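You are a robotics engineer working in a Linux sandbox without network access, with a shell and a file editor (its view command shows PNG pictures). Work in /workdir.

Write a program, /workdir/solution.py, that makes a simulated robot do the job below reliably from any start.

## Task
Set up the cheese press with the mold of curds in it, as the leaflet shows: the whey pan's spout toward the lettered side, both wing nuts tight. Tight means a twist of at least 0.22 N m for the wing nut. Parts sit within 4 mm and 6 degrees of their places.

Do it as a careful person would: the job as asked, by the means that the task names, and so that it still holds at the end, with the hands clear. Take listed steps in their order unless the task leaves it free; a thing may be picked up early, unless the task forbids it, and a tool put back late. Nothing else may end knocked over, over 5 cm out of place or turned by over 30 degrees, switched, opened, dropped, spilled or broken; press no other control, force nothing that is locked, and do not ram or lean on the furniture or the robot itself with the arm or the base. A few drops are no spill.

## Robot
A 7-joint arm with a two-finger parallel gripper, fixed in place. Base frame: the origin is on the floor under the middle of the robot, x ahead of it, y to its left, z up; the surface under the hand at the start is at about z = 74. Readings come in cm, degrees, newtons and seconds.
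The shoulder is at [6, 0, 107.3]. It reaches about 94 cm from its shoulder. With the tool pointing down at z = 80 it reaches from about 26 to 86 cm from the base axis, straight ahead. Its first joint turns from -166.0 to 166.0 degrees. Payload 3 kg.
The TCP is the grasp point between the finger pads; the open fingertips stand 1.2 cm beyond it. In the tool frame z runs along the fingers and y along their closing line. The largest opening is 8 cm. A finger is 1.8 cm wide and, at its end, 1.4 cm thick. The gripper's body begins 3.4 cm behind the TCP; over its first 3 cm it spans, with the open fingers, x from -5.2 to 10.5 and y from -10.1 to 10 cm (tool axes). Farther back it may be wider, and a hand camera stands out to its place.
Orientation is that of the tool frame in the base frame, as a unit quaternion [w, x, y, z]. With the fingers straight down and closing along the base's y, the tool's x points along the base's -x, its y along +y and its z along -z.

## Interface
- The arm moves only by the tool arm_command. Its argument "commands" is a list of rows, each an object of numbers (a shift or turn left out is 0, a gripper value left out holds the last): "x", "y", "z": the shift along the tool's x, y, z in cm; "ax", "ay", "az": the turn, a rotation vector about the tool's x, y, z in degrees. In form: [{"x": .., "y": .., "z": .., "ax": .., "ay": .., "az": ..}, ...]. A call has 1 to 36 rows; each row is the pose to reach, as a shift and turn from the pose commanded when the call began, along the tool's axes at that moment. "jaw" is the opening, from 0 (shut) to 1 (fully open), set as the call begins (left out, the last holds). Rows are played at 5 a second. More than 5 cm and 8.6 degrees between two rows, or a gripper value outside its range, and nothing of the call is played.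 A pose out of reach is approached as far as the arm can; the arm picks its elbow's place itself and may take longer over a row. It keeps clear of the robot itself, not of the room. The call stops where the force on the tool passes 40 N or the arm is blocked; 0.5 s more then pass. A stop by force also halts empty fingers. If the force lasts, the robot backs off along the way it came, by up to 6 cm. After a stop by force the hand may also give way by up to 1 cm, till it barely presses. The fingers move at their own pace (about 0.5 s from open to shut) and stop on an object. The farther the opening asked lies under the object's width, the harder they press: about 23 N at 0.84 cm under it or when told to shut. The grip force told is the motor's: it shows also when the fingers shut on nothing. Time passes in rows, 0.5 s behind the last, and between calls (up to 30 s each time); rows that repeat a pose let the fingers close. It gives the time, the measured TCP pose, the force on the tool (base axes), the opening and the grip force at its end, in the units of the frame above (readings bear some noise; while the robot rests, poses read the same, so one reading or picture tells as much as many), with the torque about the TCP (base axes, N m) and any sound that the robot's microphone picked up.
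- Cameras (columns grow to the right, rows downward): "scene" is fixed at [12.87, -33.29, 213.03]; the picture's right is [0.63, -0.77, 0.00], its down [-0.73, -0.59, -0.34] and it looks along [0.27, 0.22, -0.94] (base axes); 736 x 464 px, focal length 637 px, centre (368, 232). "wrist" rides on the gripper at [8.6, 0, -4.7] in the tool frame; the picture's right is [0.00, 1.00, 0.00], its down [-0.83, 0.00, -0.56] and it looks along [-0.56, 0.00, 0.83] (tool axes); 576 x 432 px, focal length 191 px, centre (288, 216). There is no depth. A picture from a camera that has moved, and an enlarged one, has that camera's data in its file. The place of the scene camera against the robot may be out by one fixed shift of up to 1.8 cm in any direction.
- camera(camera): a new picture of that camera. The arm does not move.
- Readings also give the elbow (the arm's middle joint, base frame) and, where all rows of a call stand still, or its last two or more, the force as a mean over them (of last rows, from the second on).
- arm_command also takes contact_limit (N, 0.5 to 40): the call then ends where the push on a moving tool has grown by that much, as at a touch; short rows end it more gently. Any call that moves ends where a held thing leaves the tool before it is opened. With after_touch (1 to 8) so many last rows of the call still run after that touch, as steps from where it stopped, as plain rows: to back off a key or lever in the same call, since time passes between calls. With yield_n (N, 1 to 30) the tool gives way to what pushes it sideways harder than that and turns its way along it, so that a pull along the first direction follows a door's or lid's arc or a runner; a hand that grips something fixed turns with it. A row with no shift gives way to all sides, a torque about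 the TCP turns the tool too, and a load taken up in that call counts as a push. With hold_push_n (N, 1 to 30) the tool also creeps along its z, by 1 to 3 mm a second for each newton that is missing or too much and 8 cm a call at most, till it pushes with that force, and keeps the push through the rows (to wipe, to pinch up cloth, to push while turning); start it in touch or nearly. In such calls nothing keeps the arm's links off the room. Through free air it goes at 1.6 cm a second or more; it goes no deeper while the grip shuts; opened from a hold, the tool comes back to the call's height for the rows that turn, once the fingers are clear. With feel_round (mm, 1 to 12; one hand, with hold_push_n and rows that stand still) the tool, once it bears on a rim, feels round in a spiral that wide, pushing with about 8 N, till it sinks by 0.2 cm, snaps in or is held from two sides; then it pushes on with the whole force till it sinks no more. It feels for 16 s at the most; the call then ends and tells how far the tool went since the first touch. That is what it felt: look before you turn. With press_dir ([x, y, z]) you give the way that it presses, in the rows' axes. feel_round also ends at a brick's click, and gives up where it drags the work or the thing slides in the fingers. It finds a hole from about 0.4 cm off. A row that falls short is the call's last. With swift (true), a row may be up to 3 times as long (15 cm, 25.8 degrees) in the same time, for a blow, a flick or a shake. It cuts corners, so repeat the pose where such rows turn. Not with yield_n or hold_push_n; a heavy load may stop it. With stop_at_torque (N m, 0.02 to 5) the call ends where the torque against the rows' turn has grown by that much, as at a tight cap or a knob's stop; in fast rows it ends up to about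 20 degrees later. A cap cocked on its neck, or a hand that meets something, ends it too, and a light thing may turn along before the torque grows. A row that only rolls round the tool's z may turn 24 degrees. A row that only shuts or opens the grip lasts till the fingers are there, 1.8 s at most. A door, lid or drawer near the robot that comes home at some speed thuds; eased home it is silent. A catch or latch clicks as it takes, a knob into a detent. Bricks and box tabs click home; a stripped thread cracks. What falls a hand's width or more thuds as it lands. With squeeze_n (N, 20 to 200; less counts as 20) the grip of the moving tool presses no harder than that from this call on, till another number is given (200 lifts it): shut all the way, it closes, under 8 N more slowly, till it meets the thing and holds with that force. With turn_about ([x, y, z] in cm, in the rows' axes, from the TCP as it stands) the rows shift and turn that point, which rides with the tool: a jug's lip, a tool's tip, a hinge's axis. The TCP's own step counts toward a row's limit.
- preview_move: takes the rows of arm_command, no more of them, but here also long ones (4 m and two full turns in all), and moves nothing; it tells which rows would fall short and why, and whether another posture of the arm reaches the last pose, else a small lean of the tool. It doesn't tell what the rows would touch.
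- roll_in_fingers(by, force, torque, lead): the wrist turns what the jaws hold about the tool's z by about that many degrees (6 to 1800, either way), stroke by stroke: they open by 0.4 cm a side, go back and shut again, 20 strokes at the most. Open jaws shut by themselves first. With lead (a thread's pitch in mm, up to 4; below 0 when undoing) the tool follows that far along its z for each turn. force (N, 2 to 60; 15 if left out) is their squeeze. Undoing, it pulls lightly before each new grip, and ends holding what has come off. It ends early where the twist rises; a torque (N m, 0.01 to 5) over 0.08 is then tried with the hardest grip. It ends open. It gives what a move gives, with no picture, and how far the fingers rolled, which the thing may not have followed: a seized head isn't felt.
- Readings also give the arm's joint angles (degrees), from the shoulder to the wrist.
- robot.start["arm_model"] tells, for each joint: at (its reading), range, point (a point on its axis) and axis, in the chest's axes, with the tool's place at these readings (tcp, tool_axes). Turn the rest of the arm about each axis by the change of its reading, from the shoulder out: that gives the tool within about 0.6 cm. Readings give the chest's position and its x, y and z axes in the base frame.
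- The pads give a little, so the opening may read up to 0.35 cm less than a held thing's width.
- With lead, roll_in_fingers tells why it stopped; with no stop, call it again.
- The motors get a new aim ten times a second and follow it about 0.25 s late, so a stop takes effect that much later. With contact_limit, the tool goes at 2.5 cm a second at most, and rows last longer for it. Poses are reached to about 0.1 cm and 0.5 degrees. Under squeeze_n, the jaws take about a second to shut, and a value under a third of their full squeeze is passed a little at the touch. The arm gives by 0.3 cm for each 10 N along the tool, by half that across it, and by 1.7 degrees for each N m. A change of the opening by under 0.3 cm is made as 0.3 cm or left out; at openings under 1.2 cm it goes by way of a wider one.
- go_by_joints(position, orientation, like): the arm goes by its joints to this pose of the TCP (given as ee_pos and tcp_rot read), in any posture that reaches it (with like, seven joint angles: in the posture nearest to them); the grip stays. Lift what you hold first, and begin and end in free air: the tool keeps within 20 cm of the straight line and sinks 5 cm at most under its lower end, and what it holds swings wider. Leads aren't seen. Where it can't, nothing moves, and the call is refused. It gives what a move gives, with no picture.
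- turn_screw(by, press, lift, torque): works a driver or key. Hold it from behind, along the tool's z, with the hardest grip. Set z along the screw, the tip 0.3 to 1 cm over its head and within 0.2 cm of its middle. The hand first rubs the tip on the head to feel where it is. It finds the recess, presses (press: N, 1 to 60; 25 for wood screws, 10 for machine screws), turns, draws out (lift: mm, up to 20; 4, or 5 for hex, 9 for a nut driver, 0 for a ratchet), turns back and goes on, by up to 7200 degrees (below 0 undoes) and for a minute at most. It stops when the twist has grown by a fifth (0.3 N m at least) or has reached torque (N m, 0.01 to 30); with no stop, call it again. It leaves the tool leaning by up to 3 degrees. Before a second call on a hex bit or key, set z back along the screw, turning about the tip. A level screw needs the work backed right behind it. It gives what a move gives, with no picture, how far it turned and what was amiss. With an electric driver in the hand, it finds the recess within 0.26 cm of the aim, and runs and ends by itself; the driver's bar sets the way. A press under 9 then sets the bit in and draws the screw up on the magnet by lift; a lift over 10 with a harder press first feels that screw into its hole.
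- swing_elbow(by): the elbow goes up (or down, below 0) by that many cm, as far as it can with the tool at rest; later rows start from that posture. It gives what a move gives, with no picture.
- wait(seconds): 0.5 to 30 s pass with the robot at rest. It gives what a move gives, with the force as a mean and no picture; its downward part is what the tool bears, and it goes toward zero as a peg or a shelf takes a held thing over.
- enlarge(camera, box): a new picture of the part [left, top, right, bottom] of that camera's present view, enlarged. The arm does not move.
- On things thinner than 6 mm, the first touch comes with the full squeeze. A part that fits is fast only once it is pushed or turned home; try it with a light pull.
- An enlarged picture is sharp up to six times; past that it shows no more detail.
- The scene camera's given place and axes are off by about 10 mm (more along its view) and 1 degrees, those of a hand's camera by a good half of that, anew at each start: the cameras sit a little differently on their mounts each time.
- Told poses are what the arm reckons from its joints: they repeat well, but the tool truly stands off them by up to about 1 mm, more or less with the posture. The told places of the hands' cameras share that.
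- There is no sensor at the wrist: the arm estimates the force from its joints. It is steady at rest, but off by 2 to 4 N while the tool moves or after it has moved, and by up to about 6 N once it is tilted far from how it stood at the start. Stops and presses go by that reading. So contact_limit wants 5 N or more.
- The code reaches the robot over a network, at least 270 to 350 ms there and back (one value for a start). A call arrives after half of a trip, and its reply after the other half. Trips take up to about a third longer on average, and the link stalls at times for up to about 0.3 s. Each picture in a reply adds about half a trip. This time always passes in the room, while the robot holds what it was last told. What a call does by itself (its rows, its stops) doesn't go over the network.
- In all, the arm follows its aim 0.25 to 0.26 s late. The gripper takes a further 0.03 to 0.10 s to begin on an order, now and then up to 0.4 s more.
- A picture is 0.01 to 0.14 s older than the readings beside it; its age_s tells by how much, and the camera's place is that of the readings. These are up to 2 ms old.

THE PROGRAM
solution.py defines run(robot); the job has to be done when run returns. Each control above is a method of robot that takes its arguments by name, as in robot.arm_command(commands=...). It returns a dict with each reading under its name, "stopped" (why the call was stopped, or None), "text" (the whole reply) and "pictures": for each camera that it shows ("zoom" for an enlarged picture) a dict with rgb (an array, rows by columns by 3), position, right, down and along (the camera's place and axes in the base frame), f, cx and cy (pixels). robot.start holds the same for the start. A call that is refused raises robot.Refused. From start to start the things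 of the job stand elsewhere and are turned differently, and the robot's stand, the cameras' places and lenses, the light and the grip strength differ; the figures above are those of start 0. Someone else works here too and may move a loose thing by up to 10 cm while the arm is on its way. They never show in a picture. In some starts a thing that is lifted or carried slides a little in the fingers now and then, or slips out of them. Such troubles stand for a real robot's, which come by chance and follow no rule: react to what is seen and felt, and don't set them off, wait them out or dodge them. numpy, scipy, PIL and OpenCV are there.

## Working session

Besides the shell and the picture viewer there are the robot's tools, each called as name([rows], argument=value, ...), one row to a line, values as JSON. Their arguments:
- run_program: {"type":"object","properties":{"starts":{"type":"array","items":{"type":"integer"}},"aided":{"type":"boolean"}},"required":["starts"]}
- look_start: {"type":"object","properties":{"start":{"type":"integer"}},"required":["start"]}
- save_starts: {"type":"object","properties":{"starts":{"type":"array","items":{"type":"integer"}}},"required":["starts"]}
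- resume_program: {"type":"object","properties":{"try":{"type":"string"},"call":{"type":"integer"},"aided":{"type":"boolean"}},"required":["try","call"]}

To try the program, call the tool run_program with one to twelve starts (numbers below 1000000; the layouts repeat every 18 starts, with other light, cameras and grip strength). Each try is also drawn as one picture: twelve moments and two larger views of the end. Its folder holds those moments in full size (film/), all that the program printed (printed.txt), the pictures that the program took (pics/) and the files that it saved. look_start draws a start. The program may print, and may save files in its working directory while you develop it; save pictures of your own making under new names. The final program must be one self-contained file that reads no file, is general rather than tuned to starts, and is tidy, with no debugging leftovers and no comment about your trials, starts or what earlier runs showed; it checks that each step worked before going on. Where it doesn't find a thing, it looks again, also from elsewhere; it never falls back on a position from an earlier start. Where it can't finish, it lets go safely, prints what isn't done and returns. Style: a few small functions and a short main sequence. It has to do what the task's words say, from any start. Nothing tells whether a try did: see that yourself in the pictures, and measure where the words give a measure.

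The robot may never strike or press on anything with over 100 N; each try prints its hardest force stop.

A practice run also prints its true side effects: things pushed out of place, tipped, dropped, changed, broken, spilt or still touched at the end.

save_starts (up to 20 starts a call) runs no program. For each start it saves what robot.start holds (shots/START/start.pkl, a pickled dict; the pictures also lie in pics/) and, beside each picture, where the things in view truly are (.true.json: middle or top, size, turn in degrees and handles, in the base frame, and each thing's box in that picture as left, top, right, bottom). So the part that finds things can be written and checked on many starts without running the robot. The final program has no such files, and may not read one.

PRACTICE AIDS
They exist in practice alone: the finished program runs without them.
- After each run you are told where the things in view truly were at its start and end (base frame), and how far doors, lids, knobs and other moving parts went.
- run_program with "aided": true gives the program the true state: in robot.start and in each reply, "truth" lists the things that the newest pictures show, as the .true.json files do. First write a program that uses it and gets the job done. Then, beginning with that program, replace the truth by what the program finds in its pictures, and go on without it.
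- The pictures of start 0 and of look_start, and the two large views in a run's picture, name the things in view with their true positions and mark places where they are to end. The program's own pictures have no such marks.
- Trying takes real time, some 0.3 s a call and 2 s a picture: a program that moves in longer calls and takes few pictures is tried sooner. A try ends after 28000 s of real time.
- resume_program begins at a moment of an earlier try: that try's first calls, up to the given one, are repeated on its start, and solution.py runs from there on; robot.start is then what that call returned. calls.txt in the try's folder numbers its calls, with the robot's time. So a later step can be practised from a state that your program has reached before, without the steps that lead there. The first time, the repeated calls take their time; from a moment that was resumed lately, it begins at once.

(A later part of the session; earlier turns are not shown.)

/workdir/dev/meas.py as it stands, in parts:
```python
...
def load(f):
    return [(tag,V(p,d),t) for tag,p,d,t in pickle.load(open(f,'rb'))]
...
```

```bash
cd /workdir; ls; ls dev dev/src runs; cat dev/src/10_geometry.py dev/src/20_parts.py
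```

```text
dev
pics
runs
shots
solution.py
start0
dev:
a.png
b.png
collect.py
grid.py
m1.py
m2.py
m3.py
m4.py
m_scene0.png
m_scene1.png
m_scene2.png
m_wrist0.png
m_wrist1.png
m_wrist2.png
meas.py
mont.py
press.pkl
press2.pkl
src

dev/src:
10_geometry.py
20_parts.py
30_vision.py
50_arm.py

runs:
002_start1
003_start3
003_start4
004_start3
004_start4
005_start4
006_start4
007_start4
008_start3
import functools
import itertools
from dataclasses import dataclass

import cv2
import numpy as np
from scipy.optimize import least_squares
from scipy.spatial import ConvexHull, cKDTree
from scipy.spatial.transform import Rotation

# ---------------------------------------------------------------- poses (4 x 4, cm, degrees)


def pose(x=0.0, y=0.0, z=0.0, rx=0.0, ry=0.0, rz=0.0):
    """A shift and a rotation vector as a pose."""
    t = np.eye(4)
    t[:3, :3] = Rotation.from_rotvec([rx, ry, rz], degrees=True).as_matrix()
    t[:3, 3] = x, y, z
    return t


def unpose(t):
    return np.r_[t[:3, 3], Rotation.from_matrix(t[:3, :3]).as_rotvec(degrees=True)]


def inv(t):
    return np.linalg.inv(t)


def apply(t, points):
    return np.asarray(points, float) @ t[:3, :3].T + t[:3, 3]


def unit(v):
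    return v / (np.linalg.norm(v, axis=-1, keepdims=True) + 1e-12)


def heading(v):
    return np.degrees(np.arctan2(v[1], v[0]))


def wrap(angle, period=360):
    return (angle + period / 2) % period - period / 2


# ---------------------------------------------------------------- shapes


def hull(points):
    """Vertices and outward triangles of a convex solid."""
    points = np.array(points, float)
    solid = ConvexHull(points)
    faces = solid.simplices.copy()
    a, b, c = points[faces].transpose(1, 0, 2)
    flipped = np.sum(np.cross(b - a, c - a) * solid.equations[:, :3], axis=1) < 0
    faces[flipped] = faces[flipped, ::-1]
    return points, faces


def block(xs, ys, zs, chamfer=0.0):
    corners = np.array(list(itertools.product(xs, ys, zs)), float)
    inward = chamfer * np.sign(corners.mean(axis=0) - corners)
    return hull(np.vstack([corners + inward * keep for keep in 1 - np.eye(3)]) if chamfer else corners)


def lathe(profile, sides=40, x=0.0):
    """A (radius, z) profile, outside going up, turned round the z axis; four sides make it square."""
    turn = (np.arange(sides) + 0.5) * 2 * np.pi / sides
    grow = 2 ** 0.5 if sides == 4 else 1
    points = [(x + grow * r * np.cos(a), grow * r * np.sin(a), z) for r, z in profile for a in turn]
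    faces = []
    for ring, k in itertools.product(range(0, len(points) - sides, sides), range(sides)):
        a, b = ring + k, ring + (k + 1) % sides
        faces += [(a, b, b + sides), (a, b + sides, a + sides)]
    return np.array(points), np.array(faces)


class Shape:
    """A triangle mesh that knows which of its edges can show in a picture."""

    def __init__(self, *pieces):
        starts = np.cumsum([0] + [len(points) for points, _ in pieces])
        self.points = np.vstack([points for points, _ in pieces])
        faces = np.vstack([faces + start for (_, faces), start in zip(pieces, starts)])
        a, b, c = self.points[faces].transpose(1, 0, 2)
        normals = np.cross(b - a, c - a)
        real = np.linalg.norm(normals, axis=1) > 1e-9
        self.faces, normals = faces[real], unit(normals[real])
        sides = {}
        for face, normal in zip(self.faces, normals):
            for edge in itertools.combinations(sorted(face), 2):
                sides.setdefault(edge, []).append(normal)
        sides = {edge: n for edge, n in sides.items() if len(n) == 2 and n[0] @ n[1] < 0.9999}
        self.edges, self.normals = np.array(list(sides)), np.array(list(sides.values()))
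        self.sharp = np.sum(self.normals[:, 0] * self.normals[:, 1], axis=1) < 0.5
        self.low, self.high = self.points.min(axis=0), self.points.max(axis=0)

    def cloud(self):
        """Points on the surface, about 0.6 cm apart."""
        corners = self.points[self.faces]
        areas = np.linalg.norm(np.cross(corners[:, 1] - corners[:, 0], corners[:, 2] - corners[:, 0]), axis=1)
        random = np.random.default_rng(0)
        picks = random.choice(len(areas), int(8 * areas.sum()), p=areas / areas.sum())
        points = np.einsum('nk,nkj->nj', random.dirichlet([1, 1, 1], len(picks)), corners[picks])
        return points[np.unique(np.round(points / 0.6), axis=0, return_index=True)[1]]

    def outline(self, eye):
        """The end points' indices of the contours and creases that face an eye."""
        facing = np.einsum('eij,ej->ei', self.normals, eye - self.points[self.edges[:, 0]]) > 0
        return self.edges[(facing[:, 0] != facing[:, 1]) | (self.sharp & facing.all(axis=1))]

    def hides(self, eye, points):
        """Which of the points the shape hides from an eye."""
        a, b, c = (self.points[self.faces] - eye).transpose(1, 0, 2)
        volume = np.sum(a * np.cross(b, c), axis=1)
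        a, b, c, volume = (v[volume < 0] for v in (a, b, c, volume))
        rays = points - eye
        rays = rays - 0.08 * unit(rays)
        u, v, w = (rays @ np.cross(p, q).T for p, q in ((a, b), (b, c), (c, a)))
        return ((u <= 0) & (v <= 0) & (w <= 0) & (u + v + w < volume)).any(axis=1)


# ---------------------------------------------------------------- the things of the job
# Each frame has its origin under the thing's middle. In the press's frame the rods stand on the
# x axis, and the lettered side, the one with the two short cleats, faces -y, as the pan's spout does.

TABLE = 74.0
BOARD, ROD_X, ROD_TOP = 3.38, 9.5, 23.1
PITCH = 0.125


def press_shape():
    cleat = BOARD, BOARD + 0.83
    pieces = [block((-12.96, 12.96), (-7.98, 8.47), (0, BOARD), 0.21), block((-4.48, 4.48), (6.52, 7.47), cleat, 0.16)]
    for s in (-1, 1):
        pieces += [block((s * 6.33, s * 7.27), (-4.47, 4.47), cleat, 0.16),
                   block((s * 3.03, s * 5.47), (-7.28, -6.33), cleat, 0.16),
                   lathe([(0.755, BOARD), (0.755, 4.0), (0, 4.0)], 6, s * ROD_X),
                   lathe([(0.4, 4.0), (0.4, ROD_TOP - 0.2), (0.2, ROD_TOP), (0, ROD_TOP)], 20, s * ROD_X)]
    return Shape(*pieces)


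def pan_shape():
    spout = -9.35, -6.05
    return Shape(lathe([(6.06, 0), (6.06, 1.97), (5.87, 1.97), (5.87, 0.2), (0, 0.2)], 4),
                 block((-1.35, 1.35), spout, (0, 0.2)), *[block((s * 1.17, s * 1.36), spout, (0, 1.2)) for s in (-1, 1)])


def bar_shape(width, height):
    holes = [lathe([(0.6, height), (0.52, height), (0.52, 0)], 24, s * ROD_X) for s in (-1, 1)]
    return Shape(block((-11.79, 11.79), (-width / 2, width / 2), (0, height)), *holes)


def nut_shape():
    wing = [(0.7, 1.25), (1.45, 2.42), (2.15, 2.42), (2.4, 1.67), (2.0, 0.7), (0.9, 0.45)]
    wings = [hull([(s * x, y, z) for x, z in wing for y in (-0.17, 0.17)]) for s in (-1, 1)]
    return Shape(lathe([(0.43, 0), (1.11, 0), (0.8, 1.26), (0.43, 1.26), (0.43, 0)], 32), *wings)


def tool_pose(x, y, z, yaw=0.0, tilt=0.0, roll=0.0):
    """Fingers down, the camera's side toward yaw; a positive tilt raises the camera's side."""
    return pose(x, y, z, rz=yaw) @ pose(rx=180) @ pose(ry=tilt) @ pose(rx=roll)


@dataclass(eq=False)
class Grip:
    at: np.ndarray      # the tool in the part's frame
    width: float
    opening: float
    cost: float = 0.0
    seats: bool = True  # False: good only for bringing the part to a better place


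def grips(width, opening, places, tilts=(0,), yaws=(0,), rolls=(0,), seats=True):
    return [Grip(tool_pose(*place, yaw, tilt, roll), width, opening,
                 0.1 * n + abs(tilt - tilts[0]) / 40 + abs(roll) / 20, seats)
            for (n, place), tilt, yaw, roll in itertools.product(enumerate(places), tilts, yaws, rolls)]


def bar_grips(width, height):
    """The tilt shows the camera one hole and keeps the camera over that hole's rod."""
    return (grips(width, width + 2.0, [(x, 0, height) for x in (0.5, 1.5, 2.5)], (18, 26))
            + grips(width, width + 2.4, [(x, 0, height + 0.1) for x in (0, 2.5, -2.5, 5, -5)], (0, 20, -20, 35), seats=False)
            + grips(width, width + 2.4, [(x, 0, height + 0.6) for x in (0, 4, -4)], (0, 15), rolls=(-20, -12, 12, 20), seats=False))


@dataclass(eq=False)
class Kind:
    name: str
    shape: Shape
    period: int         # the least turn after which it looks the same; 0 if it is round
    grips: list
    entry: float        # how far over its seat its foot first meets something

    @property
    def turns(self):
        return np.arange(0, 360, self.period or 15)


PRESS = Kind('press', press_shape(), 360, [], 0)
PAN = Kind('whey pan', pan_shape(), 360,
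           grips(0.2, 2.0, [(0, 6, 2.25), (2, 6, 2.25), (-2, 6, 2.25), (3.2, -6, 2.25), (-3.2, -6, 2.25)], (0, 12, -12), (0, 180))
           + grips(0.2, 2.0, [(6, 0, 2), (-6, 0, 2)], (0, 20), (90, 270), seats=False), 0.9)
MOLD = Kind('mold', Shape(lathe([(0, 0), (5.26, 0), (5.26, 8.17), (4.91, 8.17), (4.91, 5.4), (0, 5.4)], 64)), 0,
            grips(0.4, 2.6, [(0, 5.08, 7.6)], (0, 15, 30), (0, 180)), 1.9)
FOLLOWER = Kind('follower disc', Shape(lathe([(0, 0), (4.8, 0), (4.8, 1.48), (1.1, 1.48), (1.1, 3.1), (0.95, 3.28), (0, 3.28)], 64)), 0,
                grips(2.2, 4.6, [(0, 0, 3.05)], (0, 12, -12, 24, 36)), 2.8)
PUSHER = Kind('pusher block', Shape(lathe([(0, 0), (2.7, 0), (2.7, 4.28), (2.59, 4.39), (0, 4.39)], 48)), 0,
              grips(5.4, 7.8, [(0, 0, 3.8)], (0, 12, -12, 24, -24, 36, 48)), 1.9)
PRESSURE_BAR = Kind('pressure bar', bar_shape(4.18, 1.78), 180, bar_grips(4.2, 1.7), 8.2)
SPRING = Kind('spring', Shape(lathe([(0.7, 0), (0.96, 0), (0.96, 3.3), (0.87, 3.4), (0.78, 3.4), (0.7, 3.3), (0.7, 0)], 24)), 0,
              grips(2.0, 4.0, [(0, 0, 3.5)], (0, 12, -12, 24, -24, 36)), 6.4)
TOP_BAR = Kind('top bar', bar_shape(3.0, 1.59), 180, bar_grips(3.0, 1.65), 3.0)
NUT = Kind('wing nut', nut_shape(), 180,
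           grips(4.8, 6.8, [(0, 0, 2.0)], yaws=(90,))
           + grips(4.8, 6.8, [(0, 0, 2.0)], (15, -15, 30), (90,), seats=False)
           + grips(0.4, 2.4, [(1.7, 0, 2.3)], (0, 15, -15, 30), (0, 180), seats=False), 1.4)
LOOSE = {PAN: 1, MOLD: 1, FOLLOWER: 1, PUSHER: 1, PRESSURE_BAR: 1, SPRING: 2, TOP_BAR: 1, NUT: 2}

# The leaflet's steps: each part, and its place along the rods' line and over the table.
STEPS = [(PAN, 0, BOARD), (MOLD, 0, 3.58), (FOLLOWER, 0, 8.98), (PUSHER, 0, 10.46), (PRESSURE_BAR, 0, 14.85),
         (SPRING, -ROD_X, 16.63), (SPRING, ROD_X, 16.63), (TOP_BAR, 0, 20.03), (NUT, -ROD_X, 21.62), (NUT, ROD_X, 21.62)]


@dataclass(eq=False)
class Thing:
    kind: Kind
    at: np.ndarray
    seated: bool = False


@functools.cache
def hand_shape(opening):
    """The hand as its camera sees it, a little oversize."""
    pieces = [block((-2.1, 2.1), (-10, 10), (-11, -3.4))]
    for s in (-1, 1):
        def corners(profile):
            return [(x, s * (opening / 2 + y), z) for x in (-1.05, 1.05) for y, z in profile]
        pieces += [hull(corners([(-0.05, 1.25), (1.5, 1.25), (1.5, -0.6), (-0.05, -0.6)])),
                   hull(corners([(0.7, -0.4), (1.7, -0.4), (2.9, -2.2), (2.9, -3.5), (1.2, -3.5), (1.2, -2.0)]))]
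    return Shape(*pieces)
```

```bash
cd /workdir; cat dev/src/30_vision.py dev/src/50_arm.py
```

```text
# ---------------------------------------------------------------- fitting shapes to pictures

CAMERA = pose(8.58, 0, -4.7, ry=-34.2) @ pose(rz=90)
LEVEL = np.array([1.0, 1.0, 0, 0, 0, 1.0])


class View:
    """A picture of the hand's camera; `at` is the camera's pose once its mount's error is taken out."""

    def __init__(self, picture, mount, opening):
        self.rgb, self.f = picture['rgb'], picture['f']
        self.centre = np.array([picture['cx'], picture['cy']]) - 0.5
        self.size = np.array(self.rgb.shape[1::-1])
        self.told = pose(*picture['position'])
        axes = np.array([picture['right'], picture['down'], picture['along']]).T
        self.told[:3, :3] = Rotation.from_matrix(axes).as_matrix()
        self.at, self.tool = self.told @ mount, self.told @ inv(CAMERA)
        self.hand = hand_shape(round(opening, 1))
        self.image = cv2.GaussianBlur(np.sqrt(self.rgb.astype(np.float32) + 10), (0, 0), 0.8)

    def project(self, points):
        return self.f * points[..., :2] / np.maximum(points[..., 2:], 0.1) + self.centre

    def pixels(self, points):
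        return self.project(apply(inv(self.at), points))

    def shows(self, pixels, border=3):
        return ((pixels > border) & (pixels < self.size - 1 - border)).all(axis=-1)

    def scale(self, point):
        """Pixels per cm at a point."""
        return self.f / max(apply(inv(self.at), point)[2], 3)

    def edges(self, shape, at, others=(), count=400):
        """Points along the shape's visible edges, and the edges' directions, in the shape's frame."""
        eye, to_camera = self.at[:3, 3], inv(self.at) @ at
        ends = shape.points[shape.outline(apply(inv(at), eye))]
        lengths = np.linalg.norm(ends[:, 1] - ends[:, 0], axis=1)
        marks = (np.arange(3 * count) + 0.5) * lengths.sum() / (3 * count)
        k = np.searchsorted(np.cumsum(lengths), marks)
        along = unit(ends[k, 1] - ends[k, 0])
        points = ends[k, 1] - along * (np.cumsum(lengths)[k] - marks)[:, None]
        seen = self.shows(self.project(apply(to_camera, points)))
        points, along = points[seen], along[seen]
        pixels = self.project(apply(to_camera, points))
        apart = np.unique(np.round(pixels / 2), axis=0, return_index=True)[1]
        apart = np.sort(apart)[::max(1, round(len(apart) / count))]
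        points, along = points[apart], along[apart]
        for cover, cover_at in [(shape, at), (self.hand, self.tool), *others]:
            seen = ~cover.hides(apply(inv(cover_at), eye), apply(inv(cover_at) @ at, points))
            points, along = points[seen], along[seen]
        return points, along

    def lines(self, points, along, at):
        """The pixels of edge points and the edges' normals there."""
        pixels = self.pixels(apply(at, points))
        return pixels, unit(self.pixels(apply(at, points + 0.02 * along)) - pixels)[:, ::-1] * [1, -1]

    def nearest_edges(self, pixels, normals, reach):
        """How far along each normal the picture has an edge, and how strong that is (0 to 1)."""
        steps = np.arange(-reach - 1.5, reach + 1.6, 0.5)
        line = pixels[:, None] + steps[:, None] * normals[:, None]
        aside = (normals[:, ::-1] * [1.5, -1.5])[:, None]
        profile = sum(sample(self.image, line + k * aside, cv2.INTER_CUBIC) for k in (-1, 0, 1)) / 3
        slope = np.linalg.norm(profile[:, 2:] - profile[:, :-2], axis=2)
        left, middle, right, steps = slope[:, :-2], slope[:, 1:-1], slope[:, 2:], steps[2:-2]
        peaks = np.where((middle >= left) & (middle >= right), middle, 0)
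        best = np.arange(len(pixels)), (peaks * np.exp(-(steps / reach) ** 2)).argmax(axis=1)
        bend = np.minimum(left[best] - 2 * middle[best] + right[best], -1e-6)
        offsets = steps[best[1]] + np.clip(0.25 * (left[best] - right[best]) / bend, -0.25, 0.25)
        return offsets, np.clip((peaks[best] - 0.15) / 0.45, 0, 1)

    def edge_field(self, blur):
        """The edges' directions as doubled angles, so that both signs of contrast count alike."""
        gx, gy = (cv2.Sobel(self.image, cv2.CV_32F, *order, scale=1 / 8) for order in ((1, 0), (0, 1)))
        field = np.dstack([(gx * gx - gy * gy).sum(axis=2), (2 * gx * gy).sum(axis=2)])
        field /= (gx * gx + gy * gy).sum(axis=2, keepdims=True) + 0.1
        return cv2.GaussianBlur(field, (0, 0), blur) * max(blur, 1.5)


def sample(image, pixels, method=cv2.INTER_LINEAR):
    return cv2.remap(image, pixels.astype(np.float32), None, method, borderMode=cv2.BORDER_REPLICATE)


def search(shape, at, views, ranges, step, others=(), pivot=None):
    """The best pose on a grid of shifts (cm) and turns (degrees) in the pivot's frame."""
    pivot = at if pivot is None else pivot
    arm = np.linalg.norm(apply(inv(pivot) @ at, shape.cloud)[:, :2], axis=1).max()
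    steps = [step] * 3 + [np.degrees(step / arm)] * 3
    axes = [np.linspace(-r, r, 2 * int(np.ceil(r / s)) + 1) for r, s in zip(ranges, steps)]
    grid = np.array(list(itertools.product(*axes)))
    turns, scores = Rotation.from_rotvec(grid[:, 3:], degrees=True).as_matrix(), np.zeros(len(grid))
    for view in views:
        points, along = view.edges(shape, at, others, 160)
        if len(points) < 10:
            continue
        field = view.edge_field(max(0.8, 0.55 * step * view.scale(at[:3, 3])))
        ends = apply(inv(pivot) @ at, [points, points + 0.05 * along])
        for chunk in np.array_split(np.arange(len(grid)), len(grid) // 1000 + 1):
            moved = ends[:, None] @ turns[chunk].transpose(0, 2, 1) + grid[chunk, None, :3]
            first, second = view.project(apply(inv(view.at) @ pivot, moved))
            tx, ty = np.moveaxis(unit(second - first), -1, 0)
            found = sample(field, first) * view.shows(first)[..., None]
            scores[chunk] += np.mean(found[..., 0] * (ty * ty - tx * tx) - found[..., 1] * 2 * tx * ty, axis=1)
    return pivot @ pose(*grid[scores.argmax()]) @ inv(pivot) @ at


def fit(shape, at, views, spread=LEVEL, reach=0.3, others=(), pivot=None, mount=None):
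    """Pulls the shape's edges onto the pictures' edges. Gives its pose and the share of edges found.

    spread tells how far the pose may be off, in the pivot's frame. With mount, the camera's mount
    error is fitted along with it, and that matrix and the views are updated.
    """
    pivot = at if pivot is None else pivot
    spread = np.r_[spread, np.repeat([1.0, 1.0], 3) * (mount is not None)]
    free, x, start = spread > 0, np.zeros(12), np.eye(4) if mount is None else mount.copy()

    def arrange(values):
        x[free] = values
        if mount is not None:
            mount[:] = start @ pose(*x[6:])
            for view in views:
                view.at = view.told @ mount
        return pivot @ pose(*x[:6]) @ inv(pivot) @ at

    def misfit(values):
        now = arrange(values)
        errors = np.concatenate([weight * np.sum((view.pixels(apply(now, points)) - pixels) * normals, axis=1) / span
                                 for view, points, pixels, normals, weight, span in matches])
        return np.r_[np.sign(errors) * np.sqrt(np.log1p(9 * errors ** 2)), values / spread[free]]

    for share in (1, 0.7, 0.45, 0.3, 0.2, 0.12):
        now, matches, found = arrange(x[free]), [], []
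        for view in views:
            points, along = view.edges(shape, now, others)
            if len(points) < 10:
                continue
            scale = view.scale(apply(now, points.mean(axis=0)))
            span = max(2.0, share * reach * scale)
            pixels, normals = view.lines(points, along, now)
            offsets, strength = view.nearest_edges(pixels, normals, span)
            matches.append((view, points, pixels + offsets[:, None] * normals, normals, np.sqrt(strength), span))
            found.append(strength * (np.abs(offsets) < max(1.0, 0.04 * scale)))
        if not matches:
            return at, 0.0
        now = arrange(least_squares(misfit, x[free], method='lm', x_scale=spread[free], max_nfev=5 * (free.sum() + 1)).x)
    return now, float(np.concatenate(found).mean())


def locate(kind, at, views, shift, turn=0.0, others=()):
    """The pose of a level thing that lies within shift (cm) and turn (degrees) of a guess."""
    turn, step = turn * bool(kind.period), max(shift / 7, 0.1)
    at = search(kind.shape, at, views, [shift, shift, 0, 0, 0, turn], step, others)
    if step > 0.15:
        at = search(kind.shape, at, views, [2 * step, 2 * step, 0, 0, 0, min(turn, 20 * step)], max(step / 3, 0.1), others)
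    return fit(kind.shape, at, views, [1, 1, 0, 0, 0, 5 * bool(kind.period)], 0.15, others)


# ---------------------------------------------------------------- the arm


class Trouble(Exception):
    """A step did not work out."""


class Arm:
    """Moves the tool in the base frame and takes pictures; `at` is where the tool is believed to be."""

    def __init__(self, robot):
        self.robot, self.mount, self.bias, self.load = robot, np.eye(4), np.zeros(3), None
        self.lens = robot.start['pictures']['wrist']
        self.take(robot.start)
        self.first = self.view(self.lens)

    def take(self, reading, aim=None):
        """Readings are noisy, so the aim counts as reached unless they clearly differ from it."""
        self.reading = reading
        w, x, y, z = reading['tcp_rot']
        self.at = pose(*(reading['ee_pos'] + self.bias))
        self.at[:3, :3] = Rotation.from_quat([x, y, z, w]).as_matrix()
        if aim is not None and not reading['stopped'] and near(self.at, aim, 0.25, 1.2):
            self.at = aim
        return reading['stopped']

    @property
    def width(self):
        return self.reading['grip_width']

    @property
    def joints(self):
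        return np.array(self.reading['joint angles'])

    def view(self, picture):
        view = View(picture, self.mount, self.width)
        self.bias += 0.3 * (view.tool[:3, 3] - self.reading['ee_pos'] - self.bias)
        self.at = view.tool
        return view

    def look(self, points=None, margin=1.0):
        """A picture, enlarged so that it holds the points and a margin (cm) round them."""
        if points is not None:
            size = np.array(self.lens['rgb'].shape[1::-1])
            points = apply(inv(self.at @ CAMERA @ self.mount), points)
            depth = np.maximum(points[:, 2:], 1.0)
            pixels = self.lens['f'] * points[:, :2] / depth + size / 2
            slack = self.lens['f'] * margin / depth
            low, high = np.clip((pixels - slack).min(axis=0), 0, size), np.clip((pixels + slack).max(axis=0), 0, size)
            half = size / 2 * max(1 / 6, ((high - low) / size).max())
            middle = np.clip((low + high) / 2, half, size - half)
            if half[0] < 0.47 * size[0]:
                box = np.r_[middle - half, middle + half].round().tolist()
                return self.view(self.robot.enlarge(camera='wrist', box=box)['pictures']['zoom'])
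        return self.view(self.robot.camera(camera='wrist')['pictures']['wrist'])

    def play(self, steps, **options):
        rows = [dict(zip(('x', 'y', 'z', 'ax', 'ay', 'az'), map(float, step))) for step in steps]
        return self.take(self.robot.arm_command(commands=rows, **options), self.at @ pose(*steps[-1]))

    def move(self, goal, speed=14.0, **options):
        """A straight move that starts and ends softly (speed in cm/s). Gives why it stopped, if it did."""
        step = unpose(inv(self.at) @ goal)
        rows = np.ceil(max(np.linalg.norm(step[:3]) * 5 / speed, np.linalg.norm(step[3:]) / 5, 1))
        share = np.arange(1, min(rows, 36) + 1) / min(rows, 36)
        if 'contact_limit' not in options:
            share = 3 * share ** 2 - 2 * share ** 3
        return self.play(np.outer(share, step), **options)

    def go(self, goal, speed=14.0):
        """A move through free air."""
        if self.move(goal, speed) or not near(self.at, goal, 1.0, 4.0):
            raise Trouble(f'the arm did not arrive ({self.reading["stopped"] or "out of reach"})')

    def swing(self, goal, joints):
        """A move by the joints, into a given posture."""
        x, y, z, w = Rotation.from_matrix(goal[:3, :3]).as_quat().tolist()
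        try:
            reading = self.robot.go_by_joints(position=(goal[:3, 3] - self.bias).tolist(), orientation=[w, x, y, z],
                                              like=joints.tolist())
        except self.robot.Refused as refusal:
            raise Trouble(f'the arm cannot go there ({refusal})') from None
        if self.take(reading, goal) or not near(self.at, goal, 1.0, 4.0):
            raise Trouble(f'the arm did not arrive ({reading["stopped"]})')

    def fingers(self, opening):
        for _ in range(3):
            self.play(np.zeros((2, 6)), jaw=float(np.clip(opening / 8, 0, 1)))
            if abs(self.width - opening) < 0.4 or self.reading['finger_force'] > 8:
                break


def near(a, b, shift, turn):
    step = unpose(inv(a) @ b)
    return np.linalg.norm(step[:3]) < shift and np.linalg.norm(step[3:]) < turn


def raised(at, by):
    return pose(z=by) @ at


def balls(xs, ys, zs, radius, margin):
    """Rows of (x, y, z, radius, wanted margin) that line a box."""
    axes = [np.linspace(min(v) + radius, max(v) - radius, int(np.ceil((np.ptp(v) - 2 * radius) / (1.4 * radius))) + 1)
            for v in (xs, ys, zs)]
    return [(*p, radius, margin) for p in itertools.product(*axes) if any(v in (a[0], a[-1]) for v, a in zip(p, axes))]


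@functools.cache
def hand_balls(opening):
    rows = (balls((-2.1, 2.1), (-10.1, 10.1), (-10.5, -3.4), 1.2, 1.0) + balls((-5.2, -2.4), (-1.6, 1.6), (-8.6, -4.7), 0.8, 1.0)
            + balls((-3, 3), (-9.5, 9.5), (-14.5, -10.5), 1.8, 1.2)
            + [(3 * np.cos(a), 3 * np.sin(a), z, 1.5, 1.2) for a in np.arange(12) * np.pi / 6 for z in (-11.8, -14)]
            + [(9.0, y, -6.7, 1.65, 1.0) for y in (-0.4, 0.4)] + [(x, 0, 0.4 * x - 10.7, 0.9, 1.0) for x in (3, 4.2, 5.4, 6.6)])
    for s in (-1, 1):
        inner = opening / 2
        rows += balls((-0.9, 0.9), (s * inner, s * (inner + 1.4)), (-0.5, 1.2), 0.45, 0.2)
        rows += [(x, s * (inner + y), z, 0.7, 0.4) for x in (-0.3, 0.3) for y, z in ((1.5, -1.2), (2.1, -2.1), (2.1, -3))]
    return np.array(rows)


class Chain:
    """The arm's kinematics, worked out for many postures at once."""

    def __init__(self, start):
        model = start['arm_model']
        self.zero, self.limits = np.array(model['at']), np.array(model['range'])
        self.points, self.axes = np.array(model['point']) + start['chest position'], unit(np.array(model['axis']))
        self.tool = pose(*np.add(model['tcp'], start['chest position']))
        self.tool[:3, :3] = Rotation.from_matrix(np.array(model['tool_axes']).T).as_matrix()
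        wrist, ahead, left = self.points[5], self.axes[4], self.axes[5]
        forearm = [(0, 0, 5), (0, 4.5, 5), (0, 8.5, 5), (5, 9, 4), (10, 9, 4), (14, 8, 4.2), (18, 5, 5.5), (23, 1, 6), (30, 0, 6)]
        head = [apply(self.tool, (0, 0, z)) for z in (-17, -21, -25)]
        self.balls = ([(4, wrist - back * ahead + side * left, r) for back, side, r in forearm]
                      + [(5, p, 4.8) for p in head + [(head[1] + wrist) / 2]])

    def links(self, joints):
        """For each posture and joint, how the link behind that joint has moved from the model's posture."""
        moves = np.tile(np.eye(4), (len(joints), 7, 1, 1))
        turns = Rotation.from_rotvec(((joints - self.zero)[..., None] * self.axes).reshape(-1, 3), degrees=True)
        moves[..., :3, :3] = turns.as_matrix().reshape(-1, 7, 3, 3)
        moves[..., :3, 3] = self.points - np.einsum('nkij,kj->nki', moves[..., :3, :3], self.points)
        for k in range(1, 7):
            moves[:, k] = moves[:, k - 1] @ moves[:, k]
        return moves

    def solve(self, goals, elbows):
        """Joint angles for tool poses, with the elbow so far (cm) to the left, and their margins to the limits."""
        azimuth = np.arctan2(*(goals[:, :2, 3] - self.points[0, :2]).T[::-1])
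        left = np.c_[-np.sin(azimuth), np.cos(azimuth), 0 * azimuth]
        joints = np.tile([0.0, 20, 0, 105, 0, 55, 0], (len(goals), 1))
        joints[:, 0] = np.degrees(azimuth)
        joints[:, 6] = joints[:, 0] - heading(goals[:, :2, 0].T) + 180
        for _ in range(25):
            moves = self.links(joints)
            axes = np.einsum('nkij,kj->nki', moves[..., :3, :3], self.axes)
            points = np.einsum('nkij,kj->nki', moves[..., :3, :3], self.points) + moves[..., :3, 3]
            tools, elbow = moves[:, 6] @ self.tool, points[:, 3]
            turn = Rotation.from_matrix(goals[:, :3, :3] @ tools[:, :3, :3].transpose(0, 2, 1)).as_rotvec()
            error = np.c_[goals[:, :3, 3] - tools[:, :3, 3], 30 * turn,
                          0.5 * (elbows - np.sum((elbow - self.points[0]) * left, axis=1))]
            aside = 0.5 * np.sum(np.cross(axes, elbow[:, None] - points) * left[:, None], axis=2) * (np.arange(7) < 3)
            slopes = np.dstack([np.cross(axes, tools[:, None, :3, 3] - points), 30 * axes, aside])
            step = np.degrees(np.linalg.solve(slopes @ slopes.transpose(0, 2, 1) + 0.5 * np.eye(7), slopes @ error[..., None]))[..., 0]
            joints += step / np.maximum(1, np.abs(step).max(axis=1, keepdims=True) / 20)
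            joints[:, 3] = np.maximum(joints[:, 3], 34)
        joints[:, 6] = wrap(joints[:, 6] - self.limits[6].mean()) + self.limits[6].mean()
        margin = np.minimum(joints - self.limits[:, 0], self.limits[:, 1] - joints).min(axis=1)
        return joints, np.where(np.linalg.norm(error, axis=1) < 0.3, margin, -1)

    def room(self, joints, obstacles):
        """The forearm's and wrist's distance from the obstacles, in wanted margins."""
        moves = self.links(joints)
        gaps = [obstacles.query(moves[:, k, :3, :3] @ p + moves[:, k, :3, 3], distance_upper_bound=12)[0] - r
                for k, p, r in self.balls]
        return np.min(gaps, axis=0) / 2.0


def hand_room(tools, opening, obstacles):
    """The hand's distance from the obstacles and the table, in wanted margins, at these poses and over them."""
    rows = hand_balls(opening)
    centres = rows[:, :3] @ tools[:, :3, :3].transpose(0, 2, 1) + tools[:, None, :3, 3]
    gaps = np.min([obstacles.query(centres + [0, 0, up], distance_upper_bound=4)[0] for up in (0, 3, 7)], axis=0)
    return ((np.minimum(gaps, centres[..., 2] - TABLE) - rows[:, 3]) / rows[:, 4]).min(axis=1)


@dataclass
class Stance:
    at: np.ndarray
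    elbow: float
    joints: np.ndarray
    cost: float


def best_stance(chain, tools, opening, obstacles):
    """Of several tool poses the one that the arm takes with most room; its cost is infinite if none will do."""
    tools, elbows = np.array(tools), np.array([0.0, -9, 9, -18, 18])
    rooms = np.repeat(hand_room(tools, opening, obstacles), len(elbows))
    tools, elbows = np.repeat(tools, len(elbows), axis=0), np.tile(elbows, len(tools))
    joints, margin = chain.solve(tools, elbows)
    rooms = np.c_[rooms, chain.room(joints, obstacles)]
    costs = (3 * np.sum(np.maximum(1.6 - rooms, 0) ** 2, axis=1) + np.abs(elbows) / 30 + np.maximum(1 - margin / 30, 0) ** 2
             + np.abs(joints[:, 6] + 20) / 400 + np.maximum(1 - (joints[:, 3] - 34) / 20, 0) ** 2)
    costs[(rooms.min(axis=1) < 0.3) | (margin < 4)] = np.inf
    k = costs.argmin()
    return Stance(tools[k], elbows[k], joints[k], costs[k])
```

View /workdir/start0/pics/000_scene.png

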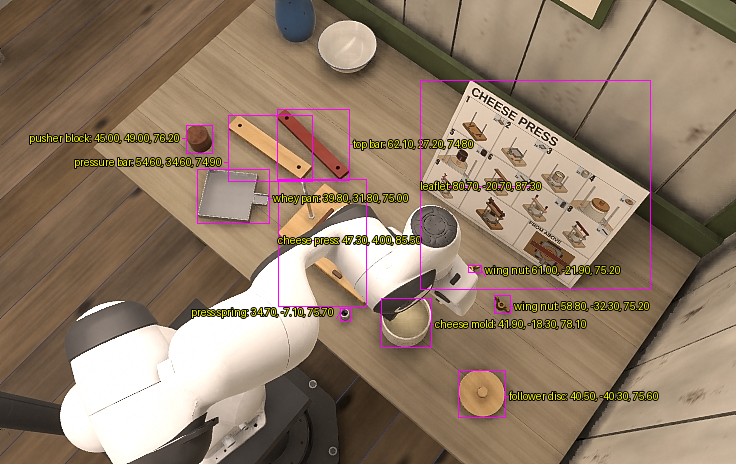

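```bash
cd /workdir; ls pics runs/002_start1 runs/003_start4 runs/003_start4/pics runs/004_start4/pics runs/005_start4/pics| head -120; cat dev/grid.py; cat solution.py | head -80
```

```text
pics:

runs/002_start1:
pics

runs/003_start4:
calls.txt
film
film.png
pics
printed.txt
solution.py

runs/003_start4/pics:
000_scene.json
000_scene.png
000_wrist.json
000_wrist.png
001_zoom.json
001_zoom.png

runs/004_start4/pics:
000_scene.json
000_scene.png
000_wrist.json
000_wrist.png
001_zoom.json
001_zoom.png
002_zoom.json
002_zoom.png
003_zoom.json
003_zoom.png
004_zoom.json
004_zoom.png
005_zoom.json
005_zoom.png
006_zoom.json
006_zoom.png
007_zoom.json
007_zoom.png
008_zoom.json
008_zoom.png

runs/005_start4/pics:
000_scene.json
000_scene.png
000_wrist.json
000_wrist.png
import sys, cv2, numpy as np
out,cols,sc=sys.argv[1],int(sys.argv[2]),float(sys.argv[3])
ims=[]
for f in sys.argv[4:]:
    im=cv2.imread(f); im=cv2.resize(im,None,fx=sc,fy=sc,interpolation=cv2.INTER_AREA if sc<1 else cv2.INTER_CUBIC)
    cv2.putText(im,f.split('/')[-1][:-4],(3,14),0,0.45,(0,255,255),1); ims.append(im)
h=max(i.shape[0] for i in ims); w=max(i.shape[1] for i in ims)
ims=[cv2.copyMakeBorder(i,0,h-i.shape[0],0,w-i.shape[1],0) for i in ims]
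while len(ims)%cols: ims.append(np.zeros_like(ims[0]))
cv2.imwrite(out,np.vstack([np.hstack(ims[i:i+cols]) for i in range(0,len(ims),cols)]))
import numpy as np, cv2, pickle, time
from scipy.spatial.transform import Rotation as Ro
def LOG(*a): print(*a,file=open('log.txt','a'))
def pose(r):
    q=r['tcp_rot']; return np.array(r['ee_pos']),Ro.from_quat([*q[1:],q[0]]).as_matrix()
def down(psi,tilt=0,roll=0):
    a=np.radians(psi); R=np.array([[np.cos(a),np.sin(a),0],[np.sin(a),-np.cos(a),0],[0,0,-1]]).T
    return R@Ro.from_rotvec(np.radians([roll,tilt,0])).as_matrix()
class A:
    def __init__(s,robot): s.r=robot; s.last=robot.start; s.log=[]
    def go(s,p,R):
        az=np.degrees(np.arctan2(p[1],p[0]-6)); psi=np.degrees(np.arctan2(R[1,0],R[0,0]))
        j7=(az-psi+180+209)%360-209
        q=Ro.from_matrix(R).as_quat(); t=time.time()
        try: s.last=s.r.go_by_joints(position=[float(x) for x in p],orientation=[float(q[3]),*map(float,q[:3])],like=[float(az),-10,0,130,0,55,float(np.clip(j7,-205,115))])
        except s.r.Refused as e: LOG('refused',p,e); return False
        p1,R1=pose(s.last)
        LOG('go',np.round(p1-p,2),np.round(np.degrees(Ro.from_matrix(R.T@R1).as_rotvec()),2),s.last['joint angles'],round(az),round(j7),s.last['stopped'],s.last['clock'],round(time.time()-t,1))
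        return True
    def pic(s,tag,box=None,cam='wrist'):
        r=s.r.enlarge(camera=cam,box=[float(b) for b in box]) if box is not None else s.r.camera(camera=cam)
        p=list(r['pictures'].values())[0]
        s.log.append((tag,p,{k:v for k,v in s.last.items() if k!='pictures'},r.get('truth')))
        return p
    def zoom(s,tag,c,rad):
        p,R=pose(s.last); C=p+R@[8.57,0,-4.74]; M=R@np.array([[0,1,0],[-.827,0,-.562],[-.562,0,.827]]).T
        X=M.T@(np.array(c)-C); u=191.4*X[:2]/X[2]+[288,216]; h=max(36,191.4*rad/X[2]*1.1); w=h*4/3
        h=min(h,216); w=min(w,288); u=np.clip(u,[w,h],[576-w,432-h])
        s.pic(tag,[u[0]-w,u[1]-h,u[0]+w,u[1]+h])

def run(robot):
    a=A(robot)
    for p,psi in [([15,48,100],270),([15,48,100],180),([15,48,88],270)][:2]:
        a.go(np.array(p,float),down(psi)); a.pic('hand',[230,0,510,210],cam='scene')
    a.go(np.array([2,46,83.]),down(270)); a.pic('hand',cam='scene')
    a.go(np.array([2,46,105.]),down(270))
    for jaw in (1,0.6,0.25):
        a.last=robot.arm_command(commands=[{}]*3,jaw=jaw); a.pic('fing',[170,200,410,380])
    a.last=robot.arm_command(commands=[{}]*3,jaw=1)
    T=robot.start['truth']
    pr=[t for t in T if t['name']=='cheese press'][0]; c=np.array(pr['centre']); az=np.degrees(np.arctan2(c[1],c[0]-6))
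    e=lambda d: np.array([np.cos(np.radians(d)),np.sin(np.radians(d)),0])
    for d,tilt,z,back in [(0,0,106,0),(-90,0,104,0),(90,0,104,0),(180,0,106,0),(0,30,108,-3),(-90,25,108,-3),(90,25,108,-3),(45,0,115,3)]:
        if a.go(np.array([c[0],c[1],z])+back*e(az+180+d),down(az+180+d,tilt)): a.zoom('press',[c[0],c[1],82],17)
    for jaw in (1,0.6,0.25):
        a.last=robot.arm_command(commands=[{}]*3,jaw=jaw); a.pic('fing',[170,200,410,380])
    pickle.dump(a.log,open('log.pkl','wb'))
```

```bash
cd /workdir; cat shots/0/pics/*scene*.true.json | head -60; python3 - <<'E'
import pickle
s=pickle.load(open('shots/0/start.pkl','rb'))
print(s.keys()); print(s['text']); print(s['arm_model'])
E
```

```text
{"time_s": 0.0, "things": [{"name": "cheese press", "centre": [47.3, 4.0, 85.5], "size": [26.0, 16.5, 23.1], "yaw": -90.0, "tilt": 0, "foot_top_z": [74.0, 97.1], "box": [278, 179, 366, 306]}, {"name": "whey pan", "centre": [39.8, 31.8, 75.0], "size": [12.2, 15.5, 2.0], "yaw": 33.0, "tilt": 0, "foot_top_z": [74.0, 76.0], "box": [197, 169, 269, 223]}, {"name": "cheese mold", "centre": [41.9, -18.3, 78.1], "size": [10.5, 10.5, 8.2], "yaw": -29.0, "tilt": 0, "foot_top_z": [74.0, 82.2], "box": [381, 298, 431, 347]}, {"name": "follower disc", "centre": [40.5, -40.3, 75.6], "size": [9.6, 9.6, 3.3], "yaw": 78.0, "tilt": 0, "foot_top_z": [74.0, 77.3], "box": [458, 370, 505, 417]}, {"name": "pusher block", "centre": [45.0, 49.0, 76.2], "size": [5.4, 5.4, 4.4], "yaw": 13.0, "tilt": 0, "foot_top_z": [74.0, 78.4], "box": [186, 125, 212, 153]}, {"name": "pressure bar", "centre": [54.6, 34.6, 74.9], "size": [23.6, 4.2, 1.8], "yaw": -88.0, "tilt": 0, "foot_top_z": [74.0, 75.8], "box": [228, 115, 312, 181]}, {"name": "press spring", "centre": [34.7, -7.1, 75.7], "size": [2.1, 2.0, 3.4], "yaw":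 166.0, "tilt": 0, "foot_top_z": [74.0, 77.4], "box": [340, 308, 350, 321]}, {"name": "press spring", "centre": [59.7, -9.7, 75.7], "size": [2.1, 2.0, 3.4], "yaw": -70.0, "tilt": 0, "foot_top_z": [74.0, 77.4]}, {"name": "top bar", "centre": [62.1, 27.2, 74.8], "size": [23.6, 3.0, 1.6], "yaw": -97.0, "tilt": 0, "foot_top_z": [74.0, 75.6], "box": [277, 109, 349, 180]}, {"name": "wing nut", "centre": [61.0, -21.9, 75.2], "size": [4.8, 2.2, 2.4], "yaw": 139.0, "tilt": 0, "foot_top_z": [74.0, 76.4], "box": [468, 265, 481, 272]}, {"name": "wing nut", "centre": [58.8, -32.3, 75.2], "size": [4.8, 2.2, 2.4], "yaw": -102.0, "tilt": 0, "foot_top_z": [74.0, 76.4], "box": [494, 295, 510, 313]}, {"name": "leaflet", "centre": [80.7, -20.7, 87.3], "size": [42.0, 19.3, 26.5], "yaw": -88.0, "tilt": 0, "foot_top_z": [74.0, 100.5], "box": [420, 80, 650, 289]}]}dict_keys(['stopped', 'text', 'clock', 'ee_pos', 'tcp_rot', 'contact_force', 'moment', 'grip_width', 'finger_force', 'joint angles', 'elbow', 'chest position', 'chest axes', 'pictures', 'arm_model'])
clock: 0.0
ee_pos: [44.8, -18.62, 100.17]
tcp_rot: [0.0, 0.0, 1.0, 0.0]
contact_force: [0.0, 0.0, 0.0]
moment: [0.0, 0.0, 0.0]
grip_width: 8.0
finger_force: 0.1
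joint angles: [17.9, -20.1, -43.3, 145.5, -17.7, 50.8, -12.2]
elbow: [2.79, -7.0, 138.99]
chest position: [-0.02, 0.01, 107.3]
chest axes: [[1.0, 0.0, 0.0], [0.0, 1.0, 0.0], [0.0, 0.0, 1.0]]
{'at': [17.93, -20.07, -43.31, 145.46, -17.68, 50.8, -12.19], 'range': [[-164.0, 164.0], [-99.0, 99.0], [-164.0, 164.0], [6.0, 174.0], [-164.0, 164.0], [-33.0, 179.0], [-209.0, 119.0]], 'point': [[6.0, 0.0, 0.0], [6.0, 0.0, 0.0], [-4.32, -3.34, 29.68], [2.79, -6.99, 31.74], [36.2, -16.77, 13.56], [36.2, -16.77, 13.56], [44.8, -18.63, 2.86]], 'axis': [[0.0, 0.0, 1.0], [-0.3078, 0.9514, 0.0], [-0.3265, -0.1056, 0.9393], [0.389, 0.8907, 0.2354], [0.7574, -0.1637, -0.6321], [0.2114, 0.9774, 0.0001], [-0.0001, 0.0001, -1.0]], 'slides': [False, False, False, False, False, False, False], 'tcp': [44.8, -18.63, -7.14], 'tool_axes': [[-1.0, 0.0002, 0.0001], [0.0002, 1.0, 0.0001], [-0.0001, 0.0001, -1.0]]}
```

```bash
cd /workdir; python3 dev/grid.py dev/a.png 4 0.55 runs/004_start4/pics/00[1-8]_zoom.png; ls runs/003_start3/pics runs/004_start3/pics; cat runs/008_start3/calls.txt | head -20; cat runs/008_start3/log.txt
```

```text
runs/003_start3/pics:
000_scene.json
000_scene.png
000_wrist.json
000_wrist.png
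001_zoom.json
001_zoom.png

runs/004_start3/pics:
000_scene.json
000_scene.png
000_wrist.json
000_wrist.png
001_zoom.json
001_zoom.png
002_zoom.json
002_zoom.png
003_zoom.json
003_zoom.png
004_zoom.json
004_zoom.png
005_zoom.json
005_zoom.png
006_zoom.json
006_zoom.png
007_zoom.json
007_zoom.png
008_zoom.json
008_zoom.png
1 3.2 s go_by_joints
2 3.5 s enlarge
3 6.8 s go_by_joints
4 7.1 s enlarge
5 10.3 s go_by_joints
6 10.6 s camera
7 12.8 s go_by_joints
8 14.2 s arm_command
9 14.5 s enlarge
10 16.2 s arm_command
11 16.5 s enlarge
12 18.3 s arm_command
13 18.6 s enlarge
14 20.6 s arm_command
15 22.5 s go_by_joints
16 22.8 s enlarge
17 26.1 s go_by_joints
18 26.4 s enlarge
19 31.7 s go_by_joints
20 32.0 s enlarge
go [0.01 0.   0.02] [-0.   -0.16 -0.  ] [74.8, -4.9, 4.5, 135.6, 0.5, 49.2, -11.0] 79 -11 None 3.2 1.6
go [ 0.   -0.02  0.02] [0.   0.11 0.23] [68.7, -4.9, 10.6, 135.5, 1.3, 49.4, 78.6] 79 79 None 6.8 1.4
go [-0.02  0.07  0.03] [ 0.24 -0.24 -0.16] [126.6, 15.4, -28.7, 144.1, 18.2, 23.2, -8.1] 95 5 None 10.3 1.4
go [-0.01  0.01  0.02] [-0.16  0.   -0.08] [92.7, -13.3, 2.1, 136.6, 0.8, 56.6, 4.2] 95 5 None 12.8 1.1
go [ 0.02 -0.01 -0.02] [ 0.06 -0.09 -0.14] [65.0, -17.0, 3.4, 138.8, 1.2, 58.1, -1.2] 69 0 None 22.5 0.9
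go [-0.03  0.   -0.03] [0.   0.   0.07] [58.3, -15.8, 9.9, 140.6, 3.3, 55.0, 87.6] 69 90 None 26.1 1.4
go [0.   0.02 0.  ] [-0.02 -0.11 -0.04] [70.2, -15.5, -1.6, 140.5, -0.5, 55.0, -89.7] 69 -90 None 31.7 2.3
go [-0.02  0.01 -0.03] [0.19 0.13 0.11] [76.6, -17.1, -7.8, 138.8, -2.5, 58.1, -178.0] 69 -180 None 35.2 1.5
go [ 0.02 -0.   -0.01] [-0.08 -0.19 -0.08] [65.3, 6.2, 3.3, 107.0, -0.2, 96.7, 0.2] 69 0 None 40.9 2.6
go [-0.   -0.07  0.02] [-0.13 -0.06  0.2 ] [73.5, -15.7, -16.9, 134.7, 21.8, 66.8, 69.5] 65 86 None 44.0 1.3
go [-0.06 -0.01 -0.07] [-0.06  0.06 -0.01] [58.8, -16.0, 21.4, 134.7, -20.6, 66.5, -70.1] 72 -86 None 48.7 2.1
go [-0.04 -0.02 -0.01] [-0.1   0.06  0.1 ] [64.0, -24.3, 1.5, 131.9, 0.6, 72.5, -48.2] 66 -48 None 50.8 0.8
```

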